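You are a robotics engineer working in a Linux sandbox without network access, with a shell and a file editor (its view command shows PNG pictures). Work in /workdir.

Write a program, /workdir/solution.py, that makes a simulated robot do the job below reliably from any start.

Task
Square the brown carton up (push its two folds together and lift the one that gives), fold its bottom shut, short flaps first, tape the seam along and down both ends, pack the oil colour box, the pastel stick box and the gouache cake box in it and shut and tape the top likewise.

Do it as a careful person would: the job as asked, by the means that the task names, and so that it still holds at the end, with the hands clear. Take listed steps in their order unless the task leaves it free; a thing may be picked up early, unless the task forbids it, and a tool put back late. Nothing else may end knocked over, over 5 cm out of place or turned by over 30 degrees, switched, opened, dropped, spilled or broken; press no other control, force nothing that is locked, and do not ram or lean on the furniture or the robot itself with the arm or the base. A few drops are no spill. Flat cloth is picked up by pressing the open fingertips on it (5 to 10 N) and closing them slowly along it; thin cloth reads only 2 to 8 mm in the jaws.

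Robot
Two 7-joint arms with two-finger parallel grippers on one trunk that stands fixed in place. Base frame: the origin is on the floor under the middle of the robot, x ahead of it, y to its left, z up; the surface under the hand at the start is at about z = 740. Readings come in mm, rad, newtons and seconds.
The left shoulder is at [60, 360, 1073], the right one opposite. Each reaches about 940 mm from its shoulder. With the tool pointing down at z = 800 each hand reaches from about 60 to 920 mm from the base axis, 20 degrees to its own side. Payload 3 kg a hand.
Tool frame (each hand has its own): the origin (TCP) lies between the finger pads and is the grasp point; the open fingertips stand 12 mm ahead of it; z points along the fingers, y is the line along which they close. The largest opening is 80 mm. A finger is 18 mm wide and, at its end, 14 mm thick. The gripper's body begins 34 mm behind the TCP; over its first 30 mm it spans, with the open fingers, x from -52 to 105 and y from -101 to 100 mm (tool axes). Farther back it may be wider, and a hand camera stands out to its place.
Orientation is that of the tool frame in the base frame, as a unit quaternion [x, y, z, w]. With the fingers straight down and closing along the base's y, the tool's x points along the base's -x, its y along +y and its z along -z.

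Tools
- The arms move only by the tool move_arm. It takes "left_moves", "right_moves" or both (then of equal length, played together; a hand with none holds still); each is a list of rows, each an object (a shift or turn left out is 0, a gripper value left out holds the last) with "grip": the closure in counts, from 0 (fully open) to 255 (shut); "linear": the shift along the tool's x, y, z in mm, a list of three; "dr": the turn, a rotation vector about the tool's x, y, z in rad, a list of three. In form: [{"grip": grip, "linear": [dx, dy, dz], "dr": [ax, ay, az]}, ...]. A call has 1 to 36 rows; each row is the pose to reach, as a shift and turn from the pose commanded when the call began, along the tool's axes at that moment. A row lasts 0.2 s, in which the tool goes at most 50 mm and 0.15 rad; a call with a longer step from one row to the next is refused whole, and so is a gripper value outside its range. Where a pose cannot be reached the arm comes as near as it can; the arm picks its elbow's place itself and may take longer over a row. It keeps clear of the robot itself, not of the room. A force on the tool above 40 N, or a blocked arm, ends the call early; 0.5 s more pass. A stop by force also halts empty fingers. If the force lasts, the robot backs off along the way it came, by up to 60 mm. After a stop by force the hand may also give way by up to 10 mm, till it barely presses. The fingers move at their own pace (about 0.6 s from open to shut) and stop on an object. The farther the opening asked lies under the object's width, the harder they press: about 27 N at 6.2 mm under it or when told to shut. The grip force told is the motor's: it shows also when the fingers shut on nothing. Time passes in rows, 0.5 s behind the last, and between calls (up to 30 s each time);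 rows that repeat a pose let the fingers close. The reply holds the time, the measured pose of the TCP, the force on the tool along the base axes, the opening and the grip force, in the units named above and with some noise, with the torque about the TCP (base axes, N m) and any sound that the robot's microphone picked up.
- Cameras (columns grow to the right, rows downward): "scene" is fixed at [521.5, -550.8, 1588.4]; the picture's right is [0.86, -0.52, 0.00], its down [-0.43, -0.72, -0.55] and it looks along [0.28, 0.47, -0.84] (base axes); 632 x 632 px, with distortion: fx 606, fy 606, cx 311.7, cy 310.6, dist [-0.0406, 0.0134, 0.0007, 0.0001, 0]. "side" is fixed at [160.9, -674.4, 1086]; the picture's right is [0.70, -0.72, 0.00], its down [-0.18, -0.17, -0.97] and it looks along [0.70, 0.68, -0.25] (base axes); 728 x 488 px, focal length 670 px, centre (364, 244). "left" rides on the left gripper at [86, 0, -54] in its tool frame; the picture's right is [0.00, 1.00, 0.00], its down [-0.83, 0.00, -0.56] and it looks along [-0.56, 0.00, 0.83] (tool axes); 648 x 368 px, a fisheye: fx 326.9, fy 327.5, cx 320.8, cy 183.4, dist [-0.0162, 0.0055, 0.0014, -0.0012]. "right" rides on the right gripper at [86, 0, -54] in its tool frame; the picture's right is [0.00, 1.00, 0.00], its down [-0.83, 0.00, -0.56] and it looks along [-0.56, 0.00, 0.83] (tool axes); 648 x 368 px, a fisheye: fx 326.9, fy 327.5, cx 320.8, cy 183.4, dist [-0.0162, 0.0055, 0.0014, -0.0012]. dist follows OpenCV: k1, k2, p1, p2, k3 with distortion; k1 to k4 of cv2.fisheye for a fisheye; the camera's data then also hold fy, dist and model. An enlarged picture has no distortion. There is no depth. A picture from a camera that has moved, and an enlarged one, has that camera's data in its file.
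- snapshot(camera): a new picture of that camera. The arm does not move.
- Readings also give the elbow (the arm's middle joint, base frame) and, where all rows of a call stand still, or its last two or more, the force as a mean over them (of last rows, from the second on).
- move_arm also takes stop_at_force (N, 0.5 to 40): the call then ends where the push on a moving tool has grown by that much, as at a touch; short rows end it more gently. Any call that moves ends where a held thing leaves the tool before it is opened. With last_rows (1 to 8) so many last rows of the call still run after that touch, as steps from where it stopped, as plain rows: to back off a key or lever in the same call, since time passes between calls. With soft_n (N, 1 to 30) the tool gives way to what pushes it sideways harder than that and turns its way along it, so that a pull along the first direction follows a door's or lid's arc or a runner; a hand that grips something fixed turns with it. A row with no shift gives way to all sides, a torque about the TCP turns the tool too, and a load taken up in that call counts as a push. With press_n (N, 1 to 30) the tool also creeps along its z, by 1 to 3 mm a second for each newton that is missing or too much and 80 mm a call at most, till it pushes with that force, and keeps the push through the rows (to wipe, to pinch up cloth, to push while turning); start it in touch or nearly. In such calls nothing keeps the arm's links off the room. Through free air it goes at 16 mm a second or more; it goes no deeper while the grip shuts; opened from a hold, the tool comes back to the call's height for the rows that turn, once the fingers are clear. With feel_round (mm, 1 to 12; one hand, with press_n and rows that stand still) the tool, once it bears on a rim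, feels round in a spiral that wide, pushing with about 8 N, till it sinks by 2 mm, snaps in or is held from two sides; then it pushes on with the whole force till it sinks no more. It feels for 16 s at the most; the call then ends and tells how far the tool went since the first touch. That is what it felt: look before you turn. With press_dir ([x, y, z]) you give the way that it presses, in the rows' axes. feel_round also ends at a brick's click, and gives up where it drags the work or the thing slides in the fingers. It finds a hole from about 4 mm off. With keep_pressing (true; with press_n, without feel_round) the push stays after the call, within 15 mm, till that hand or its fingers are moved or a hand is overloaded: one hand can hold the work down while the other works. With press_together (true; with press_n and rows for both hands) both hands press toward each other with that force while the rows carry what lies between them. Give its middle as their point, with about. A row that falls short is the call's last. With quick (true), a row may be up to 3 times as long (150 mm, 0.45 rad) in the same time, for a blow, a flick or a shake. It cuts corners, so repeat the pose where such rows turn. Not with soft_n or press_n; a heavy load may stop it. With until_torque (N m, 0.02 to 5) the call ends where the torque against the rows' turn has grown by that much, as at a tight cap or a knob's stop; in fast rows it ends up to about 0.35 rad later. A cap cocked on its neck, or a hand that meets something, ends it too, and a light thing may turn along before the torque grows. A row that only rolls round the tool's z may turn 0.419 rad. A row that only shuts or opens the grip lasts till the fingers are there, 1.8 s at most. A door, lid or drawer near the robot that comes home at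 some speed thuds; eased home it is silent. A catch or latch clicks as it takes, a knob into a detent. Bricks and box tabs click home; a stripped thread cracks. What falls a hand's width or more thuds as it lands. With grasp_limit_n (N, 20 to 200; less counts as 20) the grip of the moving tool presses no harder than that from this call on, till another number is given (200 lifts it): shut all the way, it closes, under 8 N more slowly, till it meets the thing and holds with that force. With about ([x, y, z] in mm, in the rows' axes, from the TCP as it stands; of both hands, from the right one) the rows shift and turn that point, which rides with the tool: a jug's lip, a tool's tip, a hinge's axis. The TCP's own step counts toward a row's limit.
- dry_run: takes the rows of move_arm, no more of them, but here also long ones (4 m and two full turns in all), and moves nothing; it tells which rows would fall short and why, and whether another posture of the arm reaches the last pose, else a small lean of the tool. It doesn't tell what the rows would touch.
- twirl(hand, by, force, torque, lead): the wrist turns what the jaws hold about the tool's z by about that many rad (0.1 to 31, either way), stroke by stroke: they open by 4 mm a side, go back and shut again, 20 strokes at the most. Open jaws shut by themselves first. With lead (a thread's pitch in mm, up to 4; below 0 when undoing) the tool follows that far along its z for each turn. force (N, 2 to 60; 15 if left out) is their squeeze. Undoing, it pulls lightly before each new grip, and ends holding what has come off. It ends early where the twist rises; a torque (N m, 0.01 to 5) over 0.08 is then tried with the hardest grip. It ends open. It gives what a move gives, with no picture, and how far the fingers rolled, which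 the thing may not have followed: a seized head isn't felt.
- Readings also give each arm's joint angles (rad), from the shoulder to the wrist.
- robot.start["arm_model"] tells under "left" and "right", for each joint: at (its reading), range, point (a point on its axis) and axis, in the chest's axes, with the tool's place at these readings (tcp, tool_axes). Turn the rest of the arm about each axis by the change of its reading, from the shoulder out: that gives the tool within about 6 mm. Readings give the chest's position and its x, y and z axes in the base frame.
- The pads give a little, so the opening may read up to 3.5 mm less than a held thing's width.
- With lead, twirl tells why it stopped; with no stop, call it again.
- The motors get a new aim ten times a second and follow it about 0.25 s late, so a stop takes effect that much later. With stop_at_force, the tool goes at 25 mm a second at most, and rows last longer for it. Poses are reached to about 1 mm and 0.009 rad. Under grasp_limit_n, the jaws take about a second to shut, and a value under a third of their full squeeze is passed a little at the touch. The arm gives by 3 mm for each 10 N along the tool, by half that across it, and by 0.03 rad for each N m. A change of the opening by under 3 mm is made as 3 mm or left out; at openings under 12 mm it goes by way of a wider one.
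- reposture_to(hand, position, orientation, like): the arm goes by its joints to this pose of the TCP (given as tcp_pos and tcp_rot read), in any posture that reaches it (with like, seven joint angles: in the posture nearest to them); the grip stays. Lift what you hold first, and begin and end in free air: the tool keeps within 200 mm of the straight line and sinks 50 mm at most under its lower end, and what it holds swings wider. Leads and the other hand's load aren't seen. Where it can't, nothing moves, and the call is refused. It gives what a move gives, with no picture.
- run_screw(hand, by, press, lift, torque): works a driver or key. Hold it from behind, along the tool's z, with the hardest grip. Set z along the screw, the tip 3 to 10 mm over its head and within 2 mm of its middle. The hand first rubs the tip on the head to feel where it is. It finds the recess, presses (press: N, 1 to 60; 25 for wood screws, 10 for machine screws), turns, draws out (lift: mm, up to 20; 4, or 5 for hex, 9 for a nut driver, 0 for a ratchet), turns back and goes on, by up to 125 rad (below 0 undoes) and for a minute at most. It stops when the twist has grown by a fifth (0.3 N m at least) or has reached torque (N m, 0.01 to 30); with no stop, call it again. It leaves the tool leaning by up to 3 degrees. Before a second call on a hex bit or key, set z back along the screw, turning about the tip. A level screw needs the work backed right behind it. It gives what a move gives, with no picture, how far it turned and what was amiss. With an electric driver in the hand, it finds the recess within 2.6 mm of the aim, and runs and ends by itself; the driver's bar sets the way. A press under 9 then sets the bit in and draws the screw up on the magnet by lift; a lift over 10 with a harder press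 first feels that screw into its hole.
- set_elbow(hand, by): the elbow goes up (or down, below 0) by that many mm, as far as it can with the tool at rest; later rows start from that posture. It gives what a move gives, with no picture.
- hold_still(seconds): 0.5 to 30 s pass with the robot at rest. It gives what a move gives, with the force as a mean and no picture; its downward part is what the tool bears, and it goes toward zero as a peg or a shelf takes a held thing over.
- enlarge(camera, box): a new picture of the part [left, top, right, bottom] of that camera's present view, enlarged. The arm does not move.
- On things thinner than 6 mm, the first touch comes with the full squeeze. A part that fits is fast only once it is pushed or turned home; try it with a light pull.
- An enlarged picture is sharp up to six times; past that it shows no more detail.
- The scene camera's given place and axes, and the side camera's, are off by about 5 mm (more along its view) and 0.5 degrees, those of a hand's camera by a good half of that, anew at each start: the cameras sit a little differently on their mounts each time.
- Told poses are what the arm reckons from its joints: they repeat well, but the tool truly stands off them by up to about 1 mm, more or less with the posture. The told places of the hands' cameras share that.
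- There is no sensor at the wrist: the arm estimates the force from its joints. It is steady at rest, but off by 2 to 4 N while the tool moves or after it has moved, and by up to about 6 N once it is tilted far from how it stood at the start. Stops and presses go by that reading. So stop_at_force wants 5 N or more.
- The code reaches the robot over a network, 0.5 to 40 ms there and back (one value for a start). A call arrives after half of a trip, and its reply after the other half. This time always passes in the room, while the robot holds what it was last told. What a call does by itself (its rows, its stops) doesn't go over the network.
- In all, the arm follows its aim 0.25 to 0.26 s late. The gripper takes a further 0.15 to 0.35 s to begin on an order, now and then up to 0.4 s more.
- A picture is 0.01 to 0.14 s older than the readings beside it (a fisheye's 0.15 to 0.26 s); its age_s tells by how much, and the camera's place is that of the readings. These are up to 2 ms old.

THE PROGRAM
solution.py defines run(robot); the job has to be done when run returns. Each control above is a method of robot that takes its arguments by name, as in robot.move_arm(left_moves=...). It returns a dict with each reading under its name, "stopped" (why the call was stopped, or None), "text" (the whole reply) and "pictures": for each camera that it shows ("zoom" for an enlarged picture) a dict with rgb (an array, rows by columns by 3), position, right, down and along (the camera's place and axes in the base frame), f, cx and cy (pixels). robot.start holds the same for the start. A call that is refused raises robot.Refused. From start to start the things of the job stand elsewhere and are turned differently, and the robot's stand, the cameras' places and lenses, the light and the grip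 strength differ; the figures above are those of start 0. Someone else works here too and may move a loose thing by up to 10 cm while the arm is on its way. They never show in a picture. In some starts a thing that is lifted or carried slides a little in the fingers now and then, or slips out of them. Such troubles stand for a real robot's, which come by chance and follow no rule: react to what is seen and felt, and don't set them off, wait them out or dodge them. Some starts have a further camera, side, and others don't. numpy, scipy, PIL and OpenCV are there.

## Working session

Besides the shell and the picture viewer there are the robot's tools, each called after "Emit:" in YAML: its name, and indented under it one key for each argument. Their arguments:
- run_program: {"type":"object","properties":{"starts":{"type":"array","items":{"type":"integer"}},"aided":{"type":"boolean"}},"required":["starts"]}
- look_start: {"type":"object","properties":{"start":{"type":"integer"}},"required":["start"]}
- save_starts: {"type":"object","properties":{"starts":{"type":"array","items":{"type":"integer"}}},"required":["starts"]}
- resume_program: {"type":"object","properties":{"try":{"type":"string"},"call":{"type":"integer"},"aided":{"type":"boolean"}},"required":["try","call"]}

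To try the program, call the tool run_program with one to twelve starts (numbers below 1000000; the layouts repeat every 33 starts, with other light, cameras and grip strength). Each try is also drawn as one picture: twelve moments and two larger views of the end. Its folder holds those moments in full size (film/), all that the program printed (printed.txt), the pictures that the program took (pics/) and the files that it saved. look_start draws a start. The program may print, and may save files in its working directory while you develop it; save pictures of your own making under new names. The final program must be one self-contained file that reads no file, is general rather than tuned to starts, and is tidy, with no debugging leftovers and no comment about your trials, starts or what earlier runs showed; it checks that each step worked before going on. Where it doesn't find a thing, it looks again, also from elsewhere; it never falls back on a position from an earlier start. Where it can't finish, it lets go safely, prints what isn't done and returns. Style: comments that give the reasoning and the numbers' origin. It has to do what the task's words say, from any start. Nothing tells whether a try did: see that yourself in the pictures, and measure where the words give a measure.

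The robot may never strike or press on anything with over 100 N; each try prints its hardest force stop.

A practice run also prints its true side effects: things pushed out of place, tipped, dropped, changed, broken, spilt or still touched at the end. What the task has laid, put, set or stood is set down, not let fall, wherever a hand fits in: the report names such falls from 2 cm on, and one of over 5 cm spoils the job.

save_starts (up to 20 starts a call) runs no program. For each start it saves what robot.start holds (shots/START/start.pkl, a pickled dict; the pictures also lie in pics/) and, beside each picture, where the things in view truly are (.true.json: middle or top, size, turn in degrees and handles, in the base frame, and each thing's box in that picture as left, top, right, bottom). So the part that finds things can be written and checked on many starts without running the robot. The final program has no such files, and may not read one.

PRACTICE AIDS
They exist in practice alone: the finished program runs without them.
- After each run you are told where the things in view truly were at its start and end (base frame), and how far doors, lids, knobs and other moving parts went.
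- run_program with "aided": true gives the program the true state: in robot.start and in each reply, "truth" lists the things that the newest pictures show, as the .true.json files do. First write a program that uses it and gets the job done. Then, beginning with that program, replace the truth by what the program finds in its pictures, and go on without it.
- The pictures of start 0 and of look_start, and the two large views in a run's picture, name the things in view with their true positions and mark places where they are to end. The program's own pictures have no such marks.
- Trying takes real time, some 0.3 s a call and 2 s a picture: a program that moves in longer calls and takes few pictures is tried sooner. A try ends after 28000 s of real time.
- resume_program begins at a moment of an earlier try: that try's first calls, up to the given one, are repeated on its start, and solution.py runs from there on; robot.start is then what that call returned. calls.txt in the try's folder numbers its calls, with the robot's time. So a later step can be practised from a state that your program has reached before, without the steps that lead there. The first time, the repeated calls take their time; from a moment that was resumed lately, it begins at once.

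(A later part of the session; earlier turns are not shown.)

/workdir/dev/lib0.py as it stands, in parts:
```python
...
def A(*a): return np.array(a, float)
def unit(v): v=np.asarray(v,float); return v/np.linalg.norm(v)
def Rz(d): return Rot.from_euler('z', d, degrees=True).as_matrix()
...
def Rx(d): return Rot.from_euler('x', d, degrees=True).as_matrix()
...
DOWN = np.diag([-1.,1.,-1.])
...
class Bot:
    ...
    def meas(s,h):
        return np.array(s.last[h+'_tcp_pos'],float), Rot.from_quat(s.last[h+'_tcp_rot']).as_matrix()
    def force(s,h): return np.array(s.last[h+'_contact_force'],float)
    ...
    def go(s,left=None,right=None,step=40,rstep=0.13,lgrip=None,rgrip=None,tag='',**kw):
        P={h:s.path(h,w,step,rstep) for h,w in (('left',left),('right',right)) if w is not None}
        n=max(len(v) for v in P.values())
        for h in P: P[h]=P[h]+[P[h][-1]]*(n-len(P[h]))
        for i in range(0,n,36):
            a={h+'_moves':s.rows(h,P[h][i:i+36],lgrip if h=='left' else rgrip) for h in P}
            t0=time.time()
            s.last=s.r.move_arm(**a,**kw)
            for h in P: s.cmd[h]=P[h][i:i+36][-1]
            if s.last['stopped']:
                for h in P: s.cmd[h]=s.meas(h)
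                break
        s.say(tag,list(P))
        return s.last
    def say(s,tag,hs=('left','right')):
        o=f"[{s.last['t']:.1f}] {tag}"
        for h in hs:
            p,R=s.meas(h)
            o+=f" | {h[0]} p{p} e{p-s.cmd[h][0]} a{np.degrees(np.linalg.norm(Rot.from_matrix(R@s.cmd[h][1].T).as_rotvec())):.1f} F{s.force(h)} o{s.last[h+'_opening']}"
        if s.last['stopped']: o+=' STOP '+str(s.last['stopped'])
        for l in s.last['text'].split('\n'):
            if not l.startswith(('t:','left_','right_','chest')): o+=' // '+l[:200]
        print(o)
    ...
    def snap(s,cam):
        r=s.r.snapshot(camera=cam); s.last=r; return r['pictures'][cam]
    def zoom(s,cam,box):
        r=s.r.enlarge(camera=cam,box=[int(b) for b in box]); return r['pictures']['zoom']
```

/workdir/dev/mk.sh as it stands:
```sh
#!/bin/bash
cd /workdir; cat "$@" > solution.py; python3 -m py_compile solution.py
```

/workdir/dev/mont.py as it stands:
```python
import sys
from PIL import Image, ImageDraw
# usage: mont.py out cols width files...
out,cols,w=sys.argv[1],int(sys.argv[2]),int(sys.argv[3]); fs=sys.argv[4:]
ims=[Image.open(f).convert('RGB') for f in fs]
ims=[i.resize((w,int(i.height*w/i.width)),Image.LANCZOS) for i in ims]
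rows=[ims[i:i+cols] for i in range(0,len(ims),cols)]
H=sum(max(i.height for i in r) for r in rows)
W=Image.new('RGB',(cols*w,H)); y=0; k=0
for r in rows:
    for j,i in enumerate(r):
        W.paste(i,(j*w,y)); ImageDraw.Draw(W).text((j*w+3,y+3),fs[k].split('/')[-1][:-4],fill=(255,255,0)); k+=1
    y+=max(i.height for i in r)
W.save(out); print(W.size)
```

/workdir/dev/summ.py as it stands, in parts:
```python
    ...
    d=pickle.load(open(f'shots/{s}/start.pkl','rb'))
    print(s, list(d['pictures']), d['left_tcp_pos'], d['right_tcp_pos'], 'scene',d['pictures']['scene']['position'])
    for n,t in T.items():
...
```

```bash
cd /workdir/runs/004_start0/pics; ls | tr '\n' ' '; python3 ../../../dev/mont.py /workdir/tmp/a.png 2 648 003_zoom.png 006_zoom.png
```

```text
000_left.json 000_left.png 000_right.json 000_right.png 000_scene.json 000_scene.png 000_side.json 000_side.png 002_right.json 002_right.png 003_zoom.json 003_zoom.png 005_right.json 005_right.png 006_zoom.json 006_zoom.png 009_zoom.json 009_zoom.png 011_zoom.json 011_zoom.png 014_zoom.json 014_zoom.png 016_zoom.json 016_zoom.png (1296, 648)
```

View /workdir/tmp/a.png

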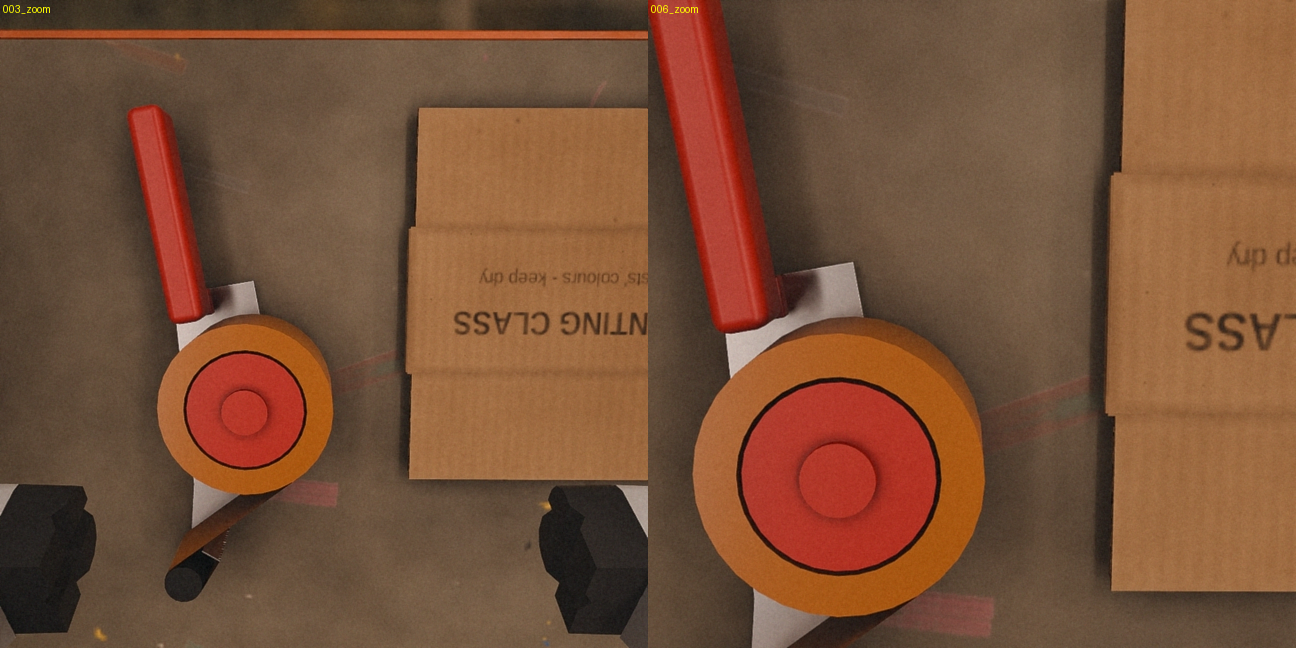

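```bash
cd /workdir; cat > dev/kin.py <<'E'
class Kin:
    def __init__(s, start, h):
        m=start['arm_model'][h]
        C=np.array(start['chest axes'],float).T; c=np.array(start['chest position'],float)
        s.at=np.array(m['at']); s.lo,s.hi=np.array(m['range']).T
        s.pt=np.array(m['point'])@C.T+c; s.ax=np.array([unit(a) for a in m['axis']])@C.T
        s.p0=C@np.array(m['tcp'])+c
        s.R0=Rot.from_matrix(C@np.array(m['tool_axes']).T).as_matrix()
    def fk(s,q):
        Rs=Rot.from_rotvec(s.ax*(np.asarray(q)-s.at)[:,None]).as_matrix()
        R=np.eye(3); t=np.zeros(3); P=np.zeros((7,3)); W=np.zeros((7,3))
        for i in range(7):
            P[i]=R@s.pt[i]+t; W[i]=R@s.ax[i]
            R=R@Rs[i]; t=P[i]-R@s.pt[i]
        return R@s.p0+t, R@s.R0, P, W
    def ik(s,p,R,q0,it=60,margin=0.03):
        q=np.array(q0,float)
        for k in range(it):
            pp,RR,P,W=s.fk(q)
            e=np.r_[(p-pp)/300, Rot.from_matrix(R@RR.T).as_rotvec()]
            if np.linalg.norm(e)<1e-3: return q,0.
            J=np.vstack([np.cross(W,pp-P).T/300,W.T])
            n=np.linalg.norm(e)
            if n>0.4: e=e*0.4/n
            free=np.ones(7)
            for _ in range(3):
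                Jf=J*free
                dq=Jf.T@np.linalg.solve(Jf@Jf.T+1e-3*np.eye(6),e)
                bad=((q+dq>s.hi-margin)&(dq>0))|((q+dq<s.lo+margin)&(dq<0))
                if not bad.any(): break
                free[bad]=0
            q=np.clip(q+dq,s.lo+margin,s.hi-margin)
        return q,n*300
E
cat > dev/cam.py <<'E'
def project(c,P):
    P=np.asarray(P,float); d=P-np.asarray(c['position'])
    x=d@np.asarray(c['right']); y=d@np.asarray(c['down']); z=d@np.asarray(c['along'])
    fy=c.get('fy',c['f']); k=c.get('dist')
    if c.get('model')=='fisheye':
        r=np.hypot(x,y)+1e-9; th=np.arctan2(r,z); t2=th*th
        g=th*(1+t2*(k[0]+t2*(k[1]+t2*(k[2]+t2*k[3]))))/r
        u,v=x*g,y*g
    else:
        z=np.maximum(z,1e-3); u,v=x/z,y/z
        if k is not None:
            r2=np.minimum(u*u+v*v,2); g=1+r2*(k[0]+r2*(k[1]+r2*k[4]))
            u,v=u*g+2*k[2]*u*v+k[3]*(r2+2*u*u), v*g+k[2]*(r2+2*v*v)+2*k[3]*u*v
    return np.stack([c['f']*u+c['cx'],fy*v+c['cy']],-1)
def ortho(c,o,ex,ey,w,h,res=1.):
    # picture of the plane through o: columns along ex, rows along ey, centred on o
    j,i=np.meshgrid((np.arange(int(w/res))+.5)*res-w/2,(np.arange(int(h/res))+.5)*res-h/2)
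    uv=project(c,np.asarray(o,float)+j[...,None]*np.asarray(ex,float)+i[...,None]*np.asarray(ey,float)).astype(np.float32)
    return cv2.remap(c['rgb'],uv[...,0],uv[...,1],cv2.INTER_LINEAR)
def loadpic(f):
    import json
    c=json.load(open(f+'.json')); c['rgb']=np.array(Image.open(f+'.png').convert('RGB')); return c
def grid(im,w,h,res,stepmm=10,off=(0,0)):
    im=im.copy()
    for x in np.arange(np.ceil((off[0]-w/2)/stepmm)*stepmm,off[0]+w/2,stepmm):
        X=int(round((x-off[0]+w/2)/res-.5)); cv2.line(im,(X,0),(X,im.shape[0]),(0,255,255) if x%50==0 else (90,140,140),1)
        if x%50==0 or stepmm<10 and x%10==0: cv2.putText(im,str(int(x)),(X+2,12),0,0.4,(255,255,0))
    for y in np.arange(np.ceil((off[1]-h/2)/stepmm)*stepmm,off[1]+h/2,stepmm):
        Y=int(round((y-off[1]+h/2)/res-.5)); cv2.line(im,(0,Y),(im.shape[1],Y),(0,255,255) if y%50==0 else (90,140,140),1)
        if y%50==0 or stepmm<10 and y%10==0: cv2.putText(im,str(int(y)),(2,Y-2),0,0.4,(255,255,0))
    return im
def campose(pos, along, right):
    a=unit(along); r=unit(np.asarray(right,float)-a*np.dot(right,a)); d=np.cross(a,r)
    Ct=np.column_stack([[0,1,0],unit([-0.827,0,-0.562]),unit([-0.562,0,0.827])])
    R=np.column_stack([r,d,a])@Ct.T
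    return np.asarray(pos,float)-R@A(86,0,-54), R
E
cat > dev/env.py <<'E'
import pickle,json,glob,sys
for f in ['lib0','kin','cam']: exec(open(f'/workdir/dev/{f}.py').read())
def start(s): return pickle.load(open(f'/workdir/shots/{s}/start.pkl','rb'))
E
cat > tmp/t.py <<'E'
exec(open('/workdir/dev/env.py').read())
S=start(0); K=Kin(S,'right')
np.set_printoptions(precision=3)
print(K.fk([-0.093, 0.197, -0.061, 2.197, 0.368, 0.241, -0.485])[:2])
print(K.fk(np.zeros(7)))
print(Kin(S,'left').fk(np.zeros(7)))
for pos,al,rt in [((890,-460,960),(0,0,-1),(0,-1,0)),((890,-460,900),(0,0,-1),(0,-1,0)),((700,-500,960),(0,0,-1),(0,-1,0)),((860,-400,900),(30,-60,-120),(0,-1,0))]:
    p,R=campose(pos,al,rt); print(p,R[:,2],K.ik(p,R,K.at+A(0,0,0,0,0,0,-3)))
c=loadpic('runs/004_start0/pics/003_zoom')
ex=Rz(10)@A(1,0,0); ey=-Rz(10)@A(0,1,0)
ims=[grid(ortho(c,(754,-466,z),ex,ey,340,160,0.3),340,160,0.3) for z in (793,741)]
Image.fromarray(np.vstack(ims)).save('tmp/a.png')
E
python3 tmp/t.py
```

```text
(array([ 690.557, -471.036, 1001.671]), array([[-0.864,  0.   ,  0.503],
       [-0.   ,  1.   , -0.001],
       [-0.503, -0.001, -0.864]]))
(array([ -27.943, -359.899, 1980.112]), array([[ 1.,  0., -0.],
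       [-0.,  1., -0.],
       [ 0.,  0.,  1.]]), array([[  60.128, -359.912, 1073.   ],
       [  60.128, -359.912, 1073.   ],
       [  60.084, -359.889, 1388.966],
       [ 142.589, -359.954, 1389.037],
       [  60.099, -359.922, 1773.081],
       [  60.099, -359.922, 1773.081],
       [ -27.871, -359.92 , 1880.112]]), array([[ 0.,  0.,  1.],
       [ 0.,  1.,  0.],
       [ 0., -0.,  1.],
       [ 0.,  1.,  0.],
       [ 0., -0.,  1.],
       [ 0.,  1.,  0.],
       [-0., -0.,  1.]]))
(array([ -27.777,  360.17 , 1980.064]), array([[ 1.,  0., -0.],
       [-0.,  1.,  0.],
       [ 0., -0.,  1.]]), array([[  60.272,  360.088, 1073.   ],
       [  60.272,  360.088, 1073.   ],
       [  60.325,  360.052, 1389.051],
       [ 142.751,  360.015, 1388.995],
       [  60.191,  360.128, 1773.003],
       [  60.191,  360.128, 1773.003],
       [ -27.833,  360.178, 1880.064]]), array([[ 0.,  0., -1.],
       [ 0.,  1.,  0.],
       [-0., -0., -1.],
       [ 0.,  1., -0.],
       [ 0., -0., -1.],
       [ 0.,  1., -0.],
       [ 0., -0., -1.]]))
[ 849.221 -460.     866.999] [ 0.562  0.    -0.827] (array([-0.226,  0.845,  0.121,  1.575,  0.049,  0.136, -3.362]), 0.0)
[ 849.221 -460.     806.999] [ 0.562  0.    -0.827] (array([-0.245,  0.976,  0.139,  1.515, -0.028,  0.067, -3.316]), 0.0)
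[ 659.221 -500.     866.999] [ 0.562  0.    -0.827] (array([-0.667,  0.496,  0.41 ,  2.316, -0.033, -0.202, -3.464]), 0.0)
[ 840.733 -440.589  808.932] [ 0.726 -0.361 -0.586] (array([ 0.582,  1.471, -1.258,  1.322, -1.25 , -0.409, -1.156]), 0.0)
```

View /workdir/tmp/a.png

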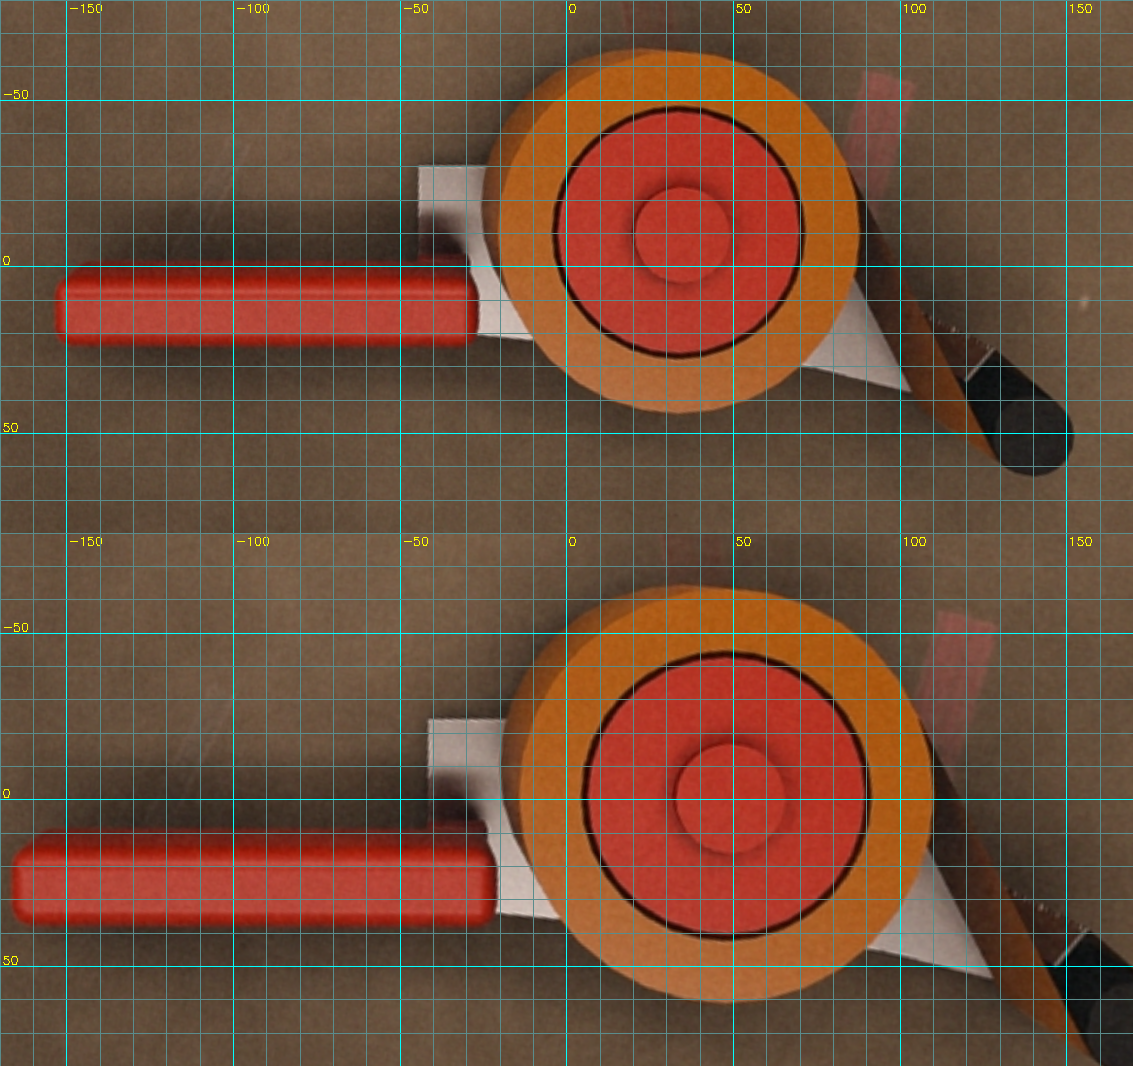

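```bash
cd /workdir; python3 - <<'E'
s=open('dev/lib0.py').read()
s=s.replace("""            if s.last['stopped']:
""","""            if s.last['stopped'] or 'out of reach' in s.last['text']:
""").replace("if not l.startswith(('t:','left_','right_','chest')):","if not l.startswith(('t:','left_','right_','chest','left joints','right joints')):")
s+='''
    def q(s,h): return np.array(s.last[h+'_joint angles'])
    def repo(s,h,p,R,like=None,tag='repo'):
        a=dict(hand=h,position=[float(v) for v in p],orientation=[float(v) for v in Rot.from_matrix(R).as_quat()])
        if like is not None: a['like']=[float(v) for v in like]
        s.last=s.r.reposture_to(**a); s.cmd[h]=(np.asarray(p,float),R); s.say(tag,[h])
'''
open('dev/lib0.py','w').write(s)
E
cat > dev/e1.py <<'E'
def run(robot):
    b=Bot(robot)
    b.go(left=[(A(450,350,1050),DOWN)])
    b.repo('right',*campose((880,-485,990),(0,0,-1),(0,-1,0)),like=[-0.226,  0.845,  0.121,  1.575,  0.049,  0.136, -3.362])
    b.go(right=[campose((895,-480,930),(0,0,-1),(0,-1,0))])
    b.zoom('right',[244,104,404,264])
    b.go(right=[campose((880,-400,930),(20,-85,-160),(0,-1,0))])
    b.zoom('right',[244,104,404,264])
    b.go(right=[campose((880,-560,930),(20,75,-160),(0,-1,0))])
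    b.zoom('right',[244,104,404,264])
    b.go(right=[campose((880,-560,990),(20,75,-160),(0,-1,0)),campose((700,-495,1000),(0,0,-1),(0,-1,0))])
    b.zoom('right',[174,34,474,334])
    b.go(right=[campose((725,-300,1000),(0,0,-1),(0,-1,0))])
    b.zoom('right',[124,0,524,368])
    b.go(left=[campose((450,50,840),(200,-50,-100),(0,1,0))])
    b.zoom('left',[174,104,474,264])
    b.zoom('side',[400,400,560,480])
    b.zoom('side',[200,330,360,410])
E
dev/mk.sh dev/lib0.py dev/kin.py dev/cam.py dev/e1.py
```

```text
(no output)
```

Emit:
run_program:
  starts: [0]
  aided: true

```text
start 0: the program ran to its end; ended at 18 s after 16 calls; force stops 0; side effects: none; picture: runs/005_start0/film.png
truly, at the start (base frame, mm): brown carton middle [725.0, -85.0, 742.0], turned -90.0 degrees; oil colour box middle [642.0, 235.0, 755.0], turned -177.0 degrees; brown carton inside top [683.0, -85.0, 818.0], turned -90.0 degrees; pastel stick box middle [711.0, 65.0, 753.0], turned 12.0 degrees; gouache cake box middle [904.0, 115.0, 751.0], turned 130.0 degrees; brown carton back bottom flap middle [639.0, -235.0, 751.0], turned to 0.0 degrees (shut 90.0, open 0.0); brown carton left bottom flap middle [643.0, -50.0, 748.0], turned to 0.0 degrees (shut 90.0, open 0.0); brown carton right bottom flap middle [643.0, -270.0, 744.0], turned to -0.0 degrees (shut 90.0, open 0.0); brown carton front bottom flap middle [639.0, -85.0, 742.0], turned to 0.0 degrees (shut 90.0, open 0.0); brown carton back wall middle [725.0, -235.0, 751.0], turned to 178.0 degrees (shut 90.0, open 0.0); brown carton left wall middle [725.0, -50.0, 748.0], turned to 2.0 degrees (shut 90.0, open 0.0); brown carton right wall middle [725.0, -270.0, 744.0], turned to 2.0 degrees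 (shut 90.0, open 0.0); brown carton left top flap middle [807.0, -50.0, 748.0], turned to 0.0 degrees (shut 90.0, open 0.0); brown carton back top flap middle [811.0, -235.0, 751.0], turned to 0.0 degrees (shut 90.0, open 0.0); brown carton right top flap middle [807.0, -270.0, 744.0], turned to -0.0 degrees (shut 90.0, open 0.0); brown carton front top flap middle [811.0, -85.0, 742.0], turned to 0.0 degrees (shut 90.0, open 0.0)
truly, at the end (base frame, mm): brown carton middle [725.0, -85.0, 742.0], turned -90.0 degrees; oil colour box middle [642.0, 235.0, 755.0], turned -177.0 degrees; brown carton inside top [683.0, -85.0, 818.0], turned -90.0 degrees; pastel stick box middle [711.0, 65.0, 753.0], turned 12.0 degrees; gouache cake box middle [904.0, 115.0, 751.0], turned 130.0 degrees; brown carton left bottom flap middle [643.0, -50.0, 748.0], turned to 0.0 degrees (shut 90.0, open 0.0); brown carton right wall middle [725.0, -270.0, 744.0], turned to 2.0 degrees (shut 90.0, open 0.0); brown carton right bottom flap middle [643.0, -270.0, 744.0], turned to -0.0 degrees (shut 90.0, open 0.0); brown carton front bottom flap middle [639.0, -85.0, 742.0], turned to 0.0 degrees (shut 90.0, open 0.0); brown carton back wall middle [725.0, -235.0, 751.0], turned to 178.0 degrees (shut 90.0, open 0.0); brown carton back bottom flap middle [639.0, -235.0, 751.0], turned to 0.0 degrees (shut 90.0, open 0.0); brown carton right top flap middle [807.0, -270.0, 744.0], turned to -0.0 degrees (shut 90.0, open 0.0); brown carton back top flap middle [811.0, -235.0, 751.0], turned to 0.0 degrees (shut 90.0, open 0.0); brown carton left wall middle [725.0, -50.0, 748.0], turned to 2.0 degrees (shut 90.0, open 0.0); red tape gun middle [754.0, -466.0, 769.0], turned 10.0 degrees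; brown carton left top flap middle [807.0, -50.0, 748.0], turned to 0.0 degrees (shut 90.0, open 0.0)
truly, parts that move: brown carton back bottom flap turns from 90 (shut) to 0 (open) degrees: 0 at the start, 0 to 0 on the way, 0 at the end; brown carton left bottom flap turns from 90 (shut) to 0 (open) degrees: 0 at the start, 0 to 0 on the way, 0 at the end; brown carton right bottom flap turns from 90 (shut) to 0 (open) degrees: -0 at the start, -0 to -0 on the way, -0 at the end; brown carton front bottom flap turns from 90 (shut) to 0 (open) degrees: 0 at the start, 0 to 0 on the way, 0 at the end; brown carton back wall turns from 90 (shut) to 0 (open) degrees: 178 at the start, 178 to 178 on the way, 178 at the end; brown carton left wall turns from 90 (shut) to 0 (open) degrees: 2 at the start, 2 to 2 on the way, 2 at the end; brown carton right wall turns from 90 (shut) to 0 (open) degrees: 2 at the start, 2 to 2 on the way, 2 at the end; brown carton left top flap turns from 90 (shut) to 0 (open) degrees: 0 at the start, 0 to 0 on the way, 0 at the end
[1.6]  | l p[ 450.   349.9 1049.6] e[ 0.  -0.1 -0.4] a0.2 F[ 2.4 -1.  -1.8] o79.9
[7.2] repo | r p[ 839.1 -484.5  896.6] e[-0.1  0.5 -0.4] a0.3 F[0.3 0.3 1.8] o79.9
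[8.1]  | r p[ 854.2 -480.   837.3] e[-0.   0.   0.3] a0.2 F[0.5 1.4 1.2] o79.9
[9.7]  | r p[ 850.4 -443.3  843.3] e[ 0.7  0.1 -0. ] a0.3 F[ 0.6 -0.7  1.1] o79.9
[11.9]  | r p[ 850.4 -520.3  841.4] e[0.4 0.5 0.1] a0.2 F[-0.5  1.1 -0.2] o79.9
[13.9]  | r p[ 658.8 -495.9  906.1] e[-0.4 -0.9 -0.9] a0.1 F[ 0.3 -1.   1.6] o79.9
[15.4]  | r p[ 684.2 -300.7  907.1] e[-0.  -0.7  0.1] a0.0 F[-0.4 -0.6  0.6] o79.9
[18.0]  | l p[549.   29.7 837. ] e[-0.4 -0.   1.1] a0.1 F[ 1.1 -1.  -0.9] o79.9
```

```bash
cd /workdir; d=$(ls -d runs/* | tail -1); cd $d/pics; python3 ../../../dev/mont.py /workdir/tmp/a.png 3 560 *zoom.png
```

```text
(1680, 1495)
```

View /workdir/tmp/a.png

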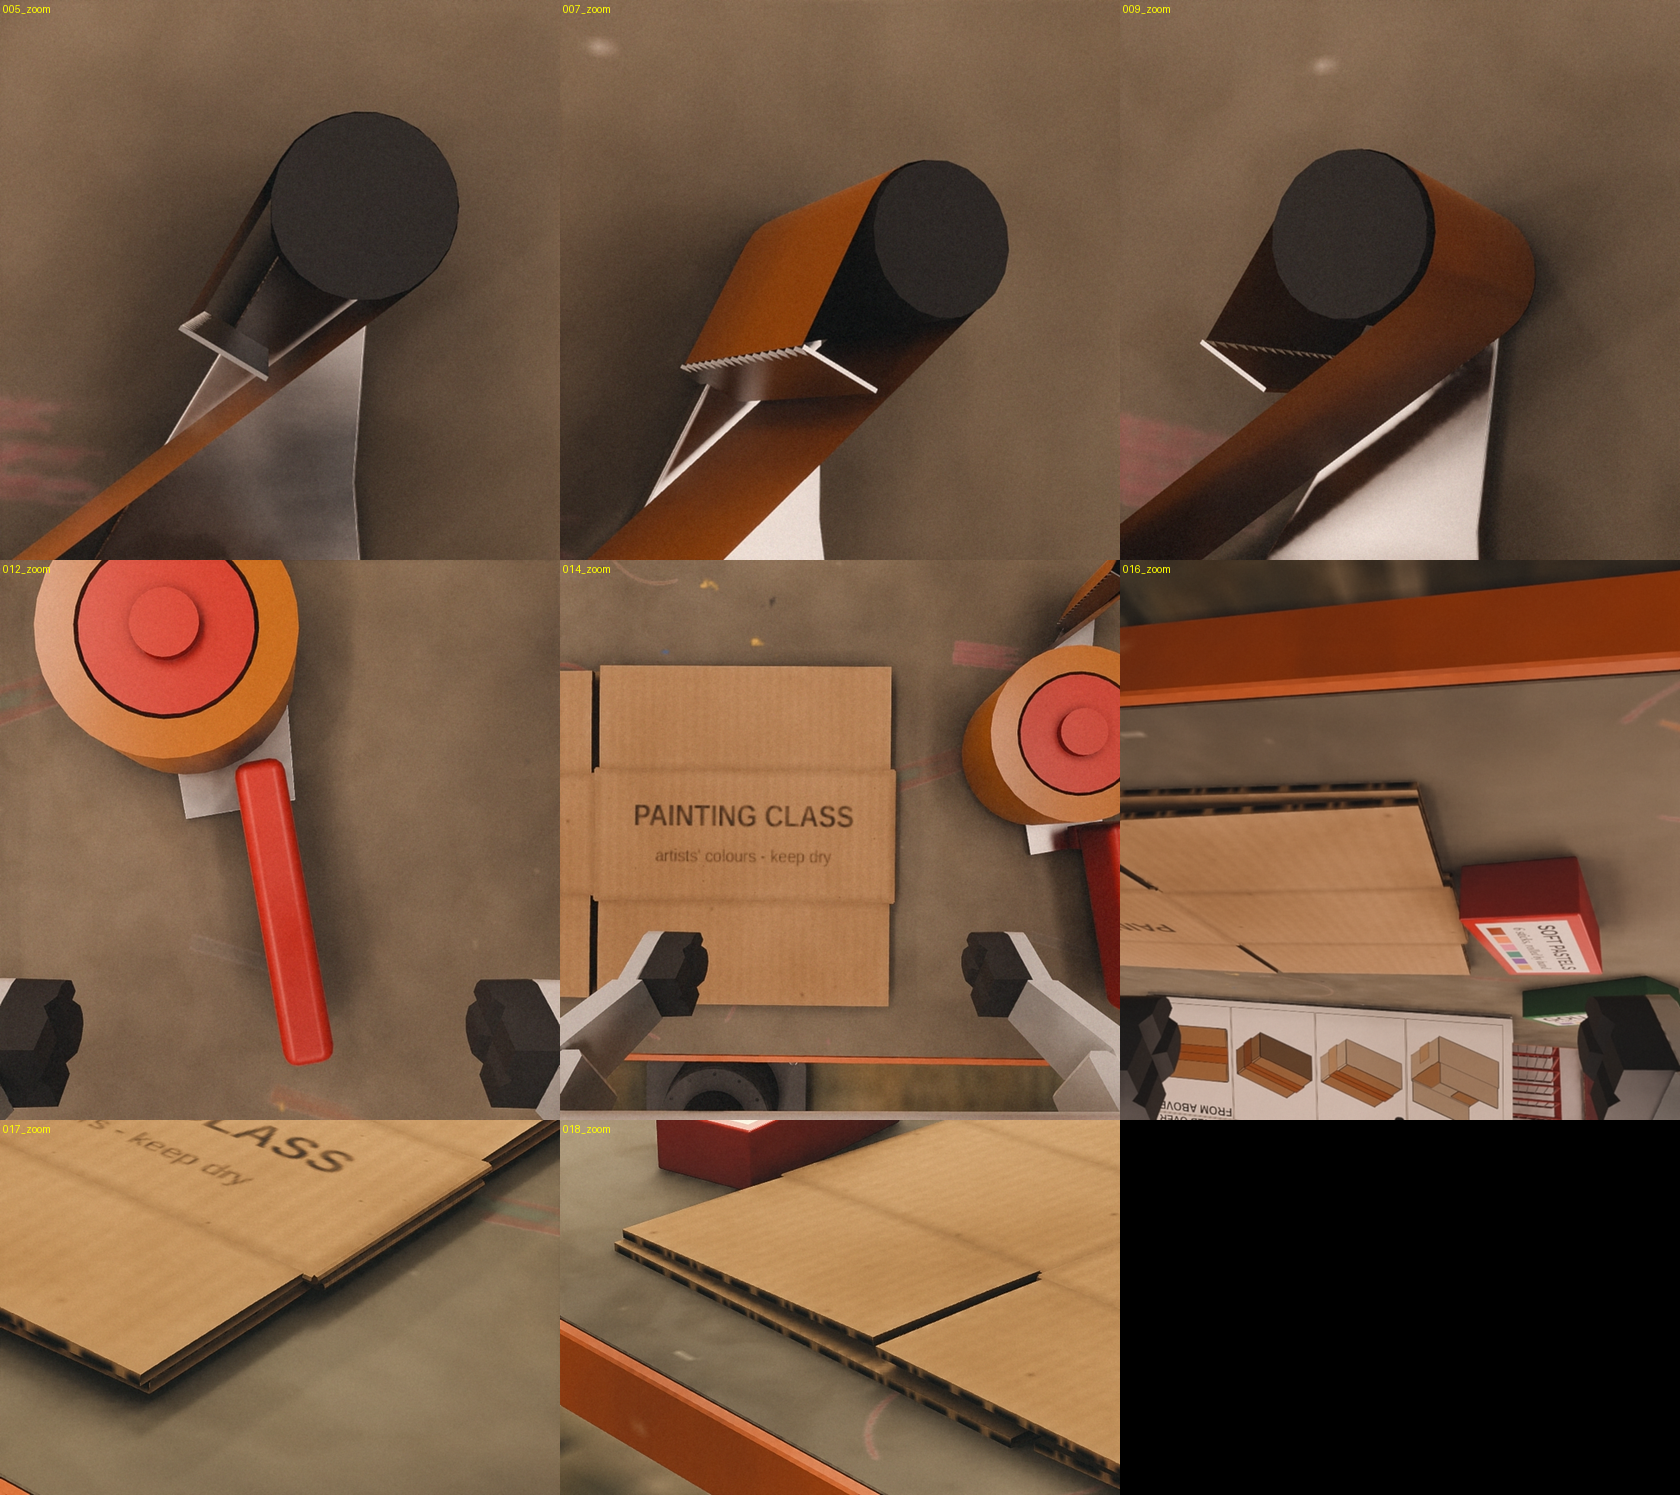

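```bash
cd /workdir; cat >> dev/lib0.py <<'E'
def tr(b,full=False):
    T={t['name']:t for t in b.last.get('truth',[])} if isinstance(b.last.get('truth',[]),list) else {t['name']:t for t in b.last['truth']['things']}
    o=''
    for n,t in T.items():
        if n=='brown carton': o+=f"C{t['centre']} y{t['yaw']} t{t['tilt']} "
        elif n=='red tape gun': o+=f"G{t['centre']} y{t['yaw']} t{t['tilt']} "
        elif 'now' in t: o+=''.join(w[0] for w in n.split()[2:])+f"={t['now']:.0f} "
    print('   T:',o)
    return T
E
cat > dev/e1.py <<'E'
def run(robot):
    b=Bot(robot)
    tr(b)
    X=675; yl=-75; yr=-445; yc=-295
    RL=Rx(-30)@Rz(90)@DOWN   # camera on the outer side? 
    RL=Rx(-30)@Rz(-90)@DOWN
    RR=Rz(90)@DOWN
    print(RL,RR)
    b.go(left=[(A(X,yl+30,850),RL)],right=[(A(X,yr-25,850),RR)],lgrip=150,rgrip=150)
    b.go(left=[(A(X,yl+30,770),RL)],right=[(A(X,yr-25,770),RR)])
    b.go(left=[(A(X,yl+30,745),RL)],stop_at_force=6,step=3,tag='L table')
    b.go(right=[(A(X,yr-25,745),RR)],stop_at_force=6,step=3,tag='R table')
    zl=b.meas('left')[0][2]+2; zr=b.meas('right')[0][2]+2.5
    b.go(left=[(A(X,yl+30,zl),RL),(A(X,yl+12,zl),RL)],right=[(A(X,yr-25,zr),RR)],step=10)
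    b.snap('scene'); tr(b)
    b.go(right=[(A(X,yr+10,zr),RR)],stop_at_force=10,step=2,tag='push')
    tr(b)
    p=b.cmd['right'][0].copy()
    def arc(a): return p+A(0,150*(np.cos(np.radians(2))-np.cos(np.radians(a)))+1,150*(np.sin(np.radians(a))-np.sin(np.radians(2))))
    for a0,a1 in [(2,10),(10,30),(30,60),(60,90)]:
        b.go(right=[(arc(a),RR) for a in np.arange(a0+2,a1+1,2)],tag=f'arc{a1}')
        b.snap('scene'); tr(b)
    b.snap('side')
    b.go(right=[(arc(90)+A(0,-100,0),RR)],step=8)
    b.snap('scene'); tr(b)
    b.r.hold_still(seconds=5)
    b.snap('scene'); tr(b)
E
dev/mk.sh dev/lib0.py dev/kin.py dev/cam.py dev/e1.py
```

```text
(no output)
```

Emit:
run_program:
  starts: [13]
  aided: true

```text
start 13: the program ran to its end; ended at 34 s after 20 calls; force stops 0; side effects: cp carton left is still touched; picture: runs/006_start13/film.png
truly, at the start (base frame, mm): brown carton middle [675.0, -185.0, 742.0], turned -90.0 degrees; oil colour box middle [585.0, 78.0, 755.0], turned -75.0 degrees; brown carton inside top [633.0, -185.0, 818.0], turned -90.0 degrees; pastel stick box middle [746.0, 119.0, 753.0], turned 114.0 degrees; gouache cake box middle [807.0, 5.0, 751.0], turned -169.0 degrees; brown carton back bottom flap middle [589.0, -335.0, 751.0], turned to 0.0 degrees (shut 90.0, open 0.0); brown carton front bottom flap middle [589.0, -185.0, 742.0], turned to 0.0 degrees (shut 90.0, open 0.0); brown carton right bottom flap middle [593.0, -370.0, 744.0], turned to -0.0 degrees (shut 90.0, open 0.0); brown carton left bottom flap middle [593.0, -150.0, 748.0], turned to 0.0 degrees (shut 90.0, open 0.0); brown carton back wall middle [675.0, -335.0, 751.0], turned to 178.0 degrees (shut 90.0, open 0.0);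 brown carton right wall middle [675.0, -370.0, 744.0], turned to 2.0 degrees (shut 90.0, open 0.0); brown carton left wall middle [675.0, -150.0, 748.0], turned to 2.0 degrees (shut 90.0, open 0.0); brown carton back top flap middle [761.0, -335.0, 751.0], turned to 0.0 degrees (shut 90.0, open 0.0)
truly, at the end (base frame, mm): brown carton middle [676.0, -172.0, 742.0], turned -90.0 degrees; oil colour box middle [585.0, 78.0, 755.0], turned -75.0 degrees; brown carton inside top [634.0, -172.0, 818.0], turned -90.0 degrees; pastel stick box middle [746.0, 119.0, 753.0], turned 114.0 degrees; gouache cake box middle [807.0, 5.0, 751.0], turned -169.0 degrees; brown carton left wall middle [676.0, -137.0, 748.0], turned to 2.0 degrees (shut 90.0, open 0.0); brown carton left top flap middle [758.0, -137.0, 748.0], turned to 0.0 degrees (shut 90.0, open 0.0); brown carton left bottom flap middle [593.0, -137.0, 748.0], turned to 0.0 degrees (shut 90.0, open 0.0); brown carton front top flap middle [762.0, -173.0, 742.0], turned to 0.0 degrees (shut 90.0, open 0.0); brown carton front bottom flap middle [589.0, -172.0, 742.0], turned to 0.0 degrees (shut 90.0, open 0.0); brown carton right wall middle [675.0, -358.0, 744.0], turned to 2.0 degrees (shut 90.0, open 0.0); brown carton back wall middle [676.0, -322.0, 751.0], turned to 178.0 degrees (shut 90.0, open 0.0); brown carton right bottom flap middle [593.0, -357.0, 744.0], turned to -0.0 degrees (shut 90.0, open 0.0); brown carton right top flap middle [758.0, -358.0, 744.0], turned to -0.0 degrees (shut 90.0, open 0.0); brown carton back bottom flap middle [589.0, -322.0, 751.0], turned to 0.0 degrees (shut 90.0, open 0.0); brown carton back top flap middle [762.0, -322.0, 751.0], turned to 0.0 degrees (shut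 90.0, open 0.0)
truly, parts that move: brown carton back bottom flap turns from 90 (shut) to 0 (open) degrees: 0 at the start, 0 to 0 on the way, 0 at the end; brown carton front bottom flap turns from 90 (shut) to 0 (open) degrees: 0 at the start, 0 to 0 on the way, 0 at the end; brown carton right bottom flap turns from 90 (shut) to 0 (open) degrees: -0 at the start, -0 to -0 on the way, -0 at the end; brown carton left bottom flap turns from 90 (shut) to 0 (open) degrees: 0 at the start, 0 to 0 on the way, 0 at the end; brown carton back wall turns from 90 (shut) to 0 (open) degrees: 178 at the start, 178 to 178 on the way, 178 at the end; brown carton right wall turns from 90 (shut) to 0 (open) degrees: 2 at the start, 2 to 2 on the way, 2 at the end; brown carton left wall turns from 90 (shut) to 0 (open) degrees: 2 at the start, 2 to 2 on the way, 2 at the end; brown carton back top flap turns from 90 (shut) to 0 (open) degrees: 0 at the start, 0 to 0 on the way, 0 at the end
eft hand): the force on the tool changed by as much as was asked; the commanded pose now lies on the row's line, as far along as the tool got
[8.7] R table | r p[ 675.1 -470.1  752.5] e[0. 0. 0.] a0.0 F[-0.3 -0.6 -2.1] o33.1 STOP stopped in row 9 (right hand): the force on the tool changed by as much as was asked; the commanded pose now lies on the row's line, as far along as the tool got // stopped in row 9 (right hand): the force on the tool changed by as much as was asked; the commanded pose now lies on the row's line, as far along as the tool got
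[9.8]  | l p[675.  -62.9 756.6] e[ 0.   0.1 -0.4] a0.2 F[ 0.4 -0.2 -0.5] o33.1 | r p[ 674.9 -469.7  755.3] e[-0.1  0.3  0.3] a0.2 F[-0.4  0.  -2. ] o33.1
   T: C[675.0, -185.0, 742.0] y-90.0 t0 lw=2 rw=2 G[704.0, -566.0, 769.0] y10.0 t0 lbf=0 ltf=0 rbf=-0 rtf=-0 bw=178 fbf=0 ftf=0 bbf=0 
[14.1] push | r p[ 675.  -442.4  755.2] e[0. 0. 0.] a0.0 F[0.5 1.5 0.2] o33.1 STOP stopped in row 18 (right hand): the force on the tool changed by as much as was asked; the commanded pose now lies on the row's line, as far along as the tool got // stopped in row 18 (right hand): the force on the tool changed by as much as was asked; the commanded pose now lies on the row's line, as far along as the tool got
   T: C[676.0, -172.0, 742.0] y-90.0 t0 lw=2 rw=2 ltf=0 lbf=0 rbf=-0 rtf=-0 bw=178 G[704.0, -566.0, 769.0] y10.0 t0 ftf=0 fbf=0 bbf=0 
[15.4] arc10 | r p[ 674.9 -439.4  775.6] e[-0.1 -0.2 -0.4] a0.2 F[-0.8  2.8 -0.2] o33.1
   T: C[676.0, -172.0, 742.0] y-90.0 t0 lw=2 rw=2 ltf=0 lbf=0 bw=178 rbf=-0 rtf=-0 G[704.0, -566.0, 769.0] y10.0 t0 ftf=0 fbf=0 bbf=0 
[18.0] arc30 | r p[ 675.  -421.3  825.2] e[0.  0.1 0.2] a0.2 F[-0.6 -0.5  0.9] o33.1
   T: C[676.0, -172.0, 742.0] y-90.0 t0 lw=2 rw=2 ltf=0 lbf=0 bw=178 rbf=-0 rtf=-0 ftf=0 fbf=0 bbf=0 btf=0 
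[21.6] arc60 | r p[ 674.5 -367.2  880. ] e[-0.5 -0.7  0.1] a0.3 F[ 0.6  2.5 -1.5] o33.1
   T: C[676.0, -172.0, 742.0] y-90.0 t0 lw=2 ltf=0 lbf=0 rw=2 bw=178 ftf=0 fbf=0 rbf=-0 rtf=-0 bbf=0 btf=0 
[25.1] arc90 | r p[ 674.2 -291.8  900. ] e[-0.8 -0.3  0. ] a0.3 F[-0.8 -0.3  1.1] o33.1
   T: C[676.0, -172.0, 742.0] y-90.0 t0 lw=2 ltf=0 lbf=0 ftf=0 fbf=0 bw=178 rw=2 bbf=0 btf=0 rbf=-0 rtf=-0 
[28.3]  | r p[ 674.6 -391.5  900.1] e[-0.4 -0.   0.1] a0.3 F[ 0.2  0.4 -1. ] o33.1
   T: C[676.0, -172.0, 742.0] y-90.0 t0 lw=2 ltf=0 lbf=0 ftf=0 fbf=0 rw=2 bw=178 rbf=-0 rtf=-0 bbf=0 btf=0 
   T: C[676.0, -172.0, 742.0] y-90.0 t0 lw=2 ltf=0 lbf=0 ftf=0 fbf=0 rw=2 bw=178 rbf=-0 rtf=-0 bbf=0 btf=0
```

```bash
cd /workdir; d=$(ls -d runs/* | tail -1); cd $d/pics; python3 ../../../dev/mont.py /workdir/tmp/a.png 4 400 $(ls *.png | grep -v ^000)
```

```text
(1600, 800)
```

View /workdir/tmp/a.png

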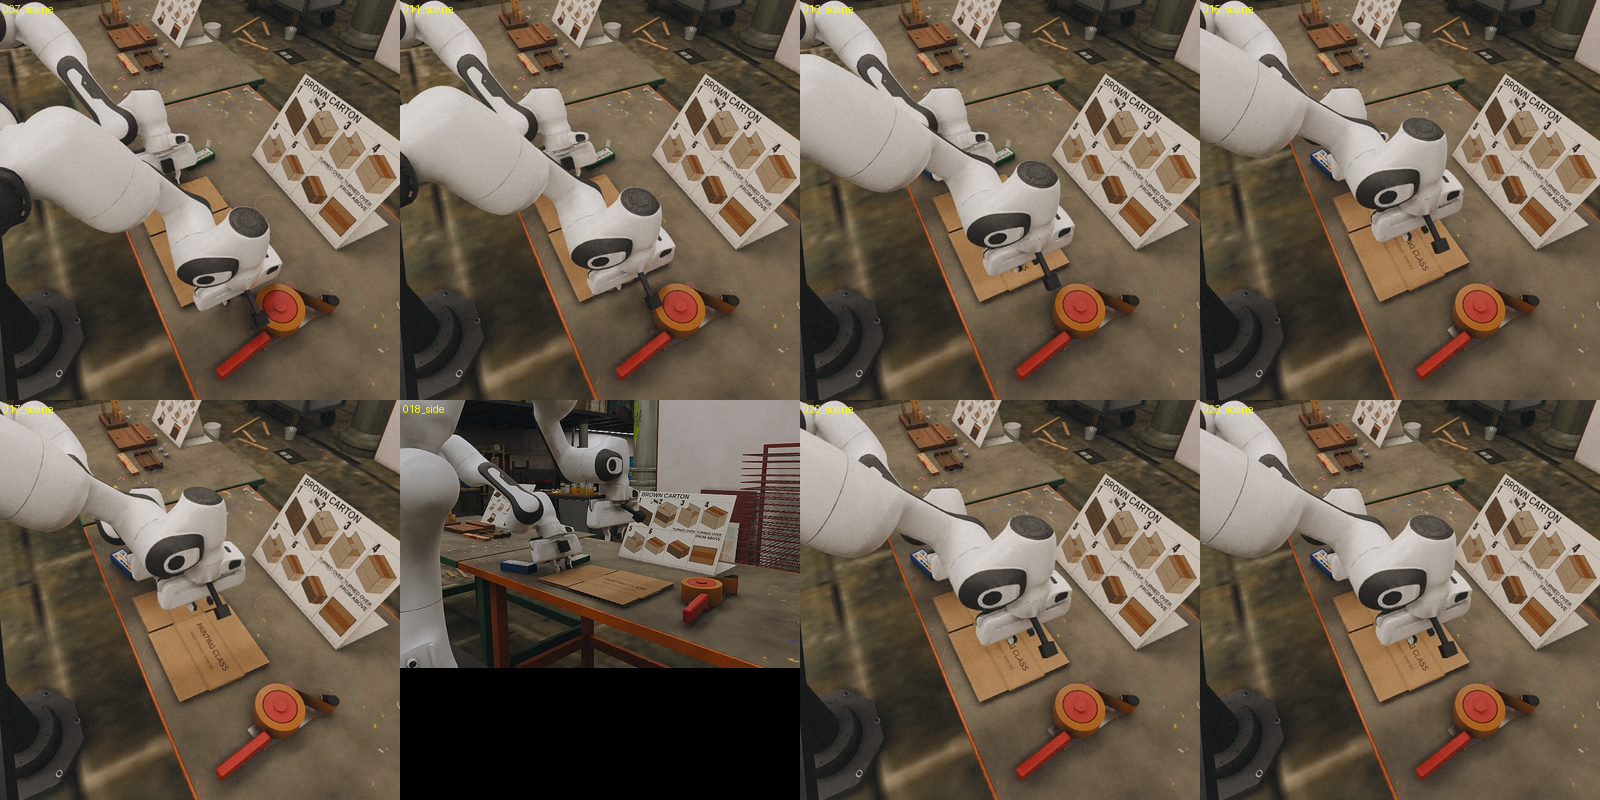

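```bash
cd /workdir; python3 - <<'E'
s=open('dev/lib0.py').read()
s=s.replace("""o+=' STOP '+str(s.last['stopped'])""","""o+=' STOP '+str(s.last['stopped'])[8:75]""")
s=s.replace("'left joints','right joints')):","'left joints','right joints','stopped in')):")
s=s.replace("""    o=''
    for n,t in T.items():""","""    o=''
    for n,t in sorted(T.items()):
        if 'left wall' in n or 'back wall' in n: continue""")
open('dev/lib0.py','w').write(s)
E
cat > dev/e1.py <<'E'
def run(robot):
    b=Bot(robot)
    X=675; yl=-75; yr=-445; yc=-295
    RL=Rx(-30)@Rz(-90)@DOWN
    RR=Rz(90)@DOWN
    b.go(left=[(A(X,yl+30,850),RL)],right=[(A(X,yr-25,850),RR)],lgrip=150,rgrip=150)
    zl=757; zr=754.5
    b.go(left=[(A(X,yl+30,zl),RL)],right=[(A(X,yr-25,zr),RR)],step=20)
    b.go(left=[(A(X,yl+12,zl),RL)],right=[(A(X,-443.5,zr),RR)],step=5)
    b.snap('side')
    for i in range(6):
        b.go(right=[(b.cmd['right'][0]+A(0,1,0),RR)],left=[(None,None)]); 
        if b.force('right')[1]<-12: break
    tr(b)
    p=b.cmd['right'][0].copy()
    def arc(a): return p+A(0,150*(np.cos(np.radians(2))-np.cos(np.radians(a))),150*(np.sin(np.radians(a))-np.sin(np.radians(2))))
    for a0,a1 in [(2,4),(4,6),(6,10),(10,20),(20,30),(30,60),(60,90)]:
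        b.go(right=[(arc(a),RR) for a in np.arange(a0+2,a1+1,2)],left=[(None,None)],tag=f'arc{a1}')
        tr(b)
    b.snap('side')
    b.go(right=[(arc(90)+A(0,-100,0),RR)],step=8)
    b.snap('side'); tr(b)
    b.r.hold_still(seconds=3)
    b.snap('side'); tr(b)
E
dev/mk.sh dev/lib0.py dev/kin.py dev/cam.py dev/e1.py; cat > dev/last.sh <<'E'
#!/bin/bash
# montage of the newest run's own pictures: last.sh cols width [grep pattern]
cd /workdir; d=$(ls -d runs/* | sort -V | tail -1); cd $d/pics; python3 /workdir/dev/mont.py /workdir/tmp/a.png $1 $2 $(ls *.png | grep -v ^000 | grep -E "${3:-.}"); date
E
chmod +x dev/last.sh
```

```text
(no output)
```

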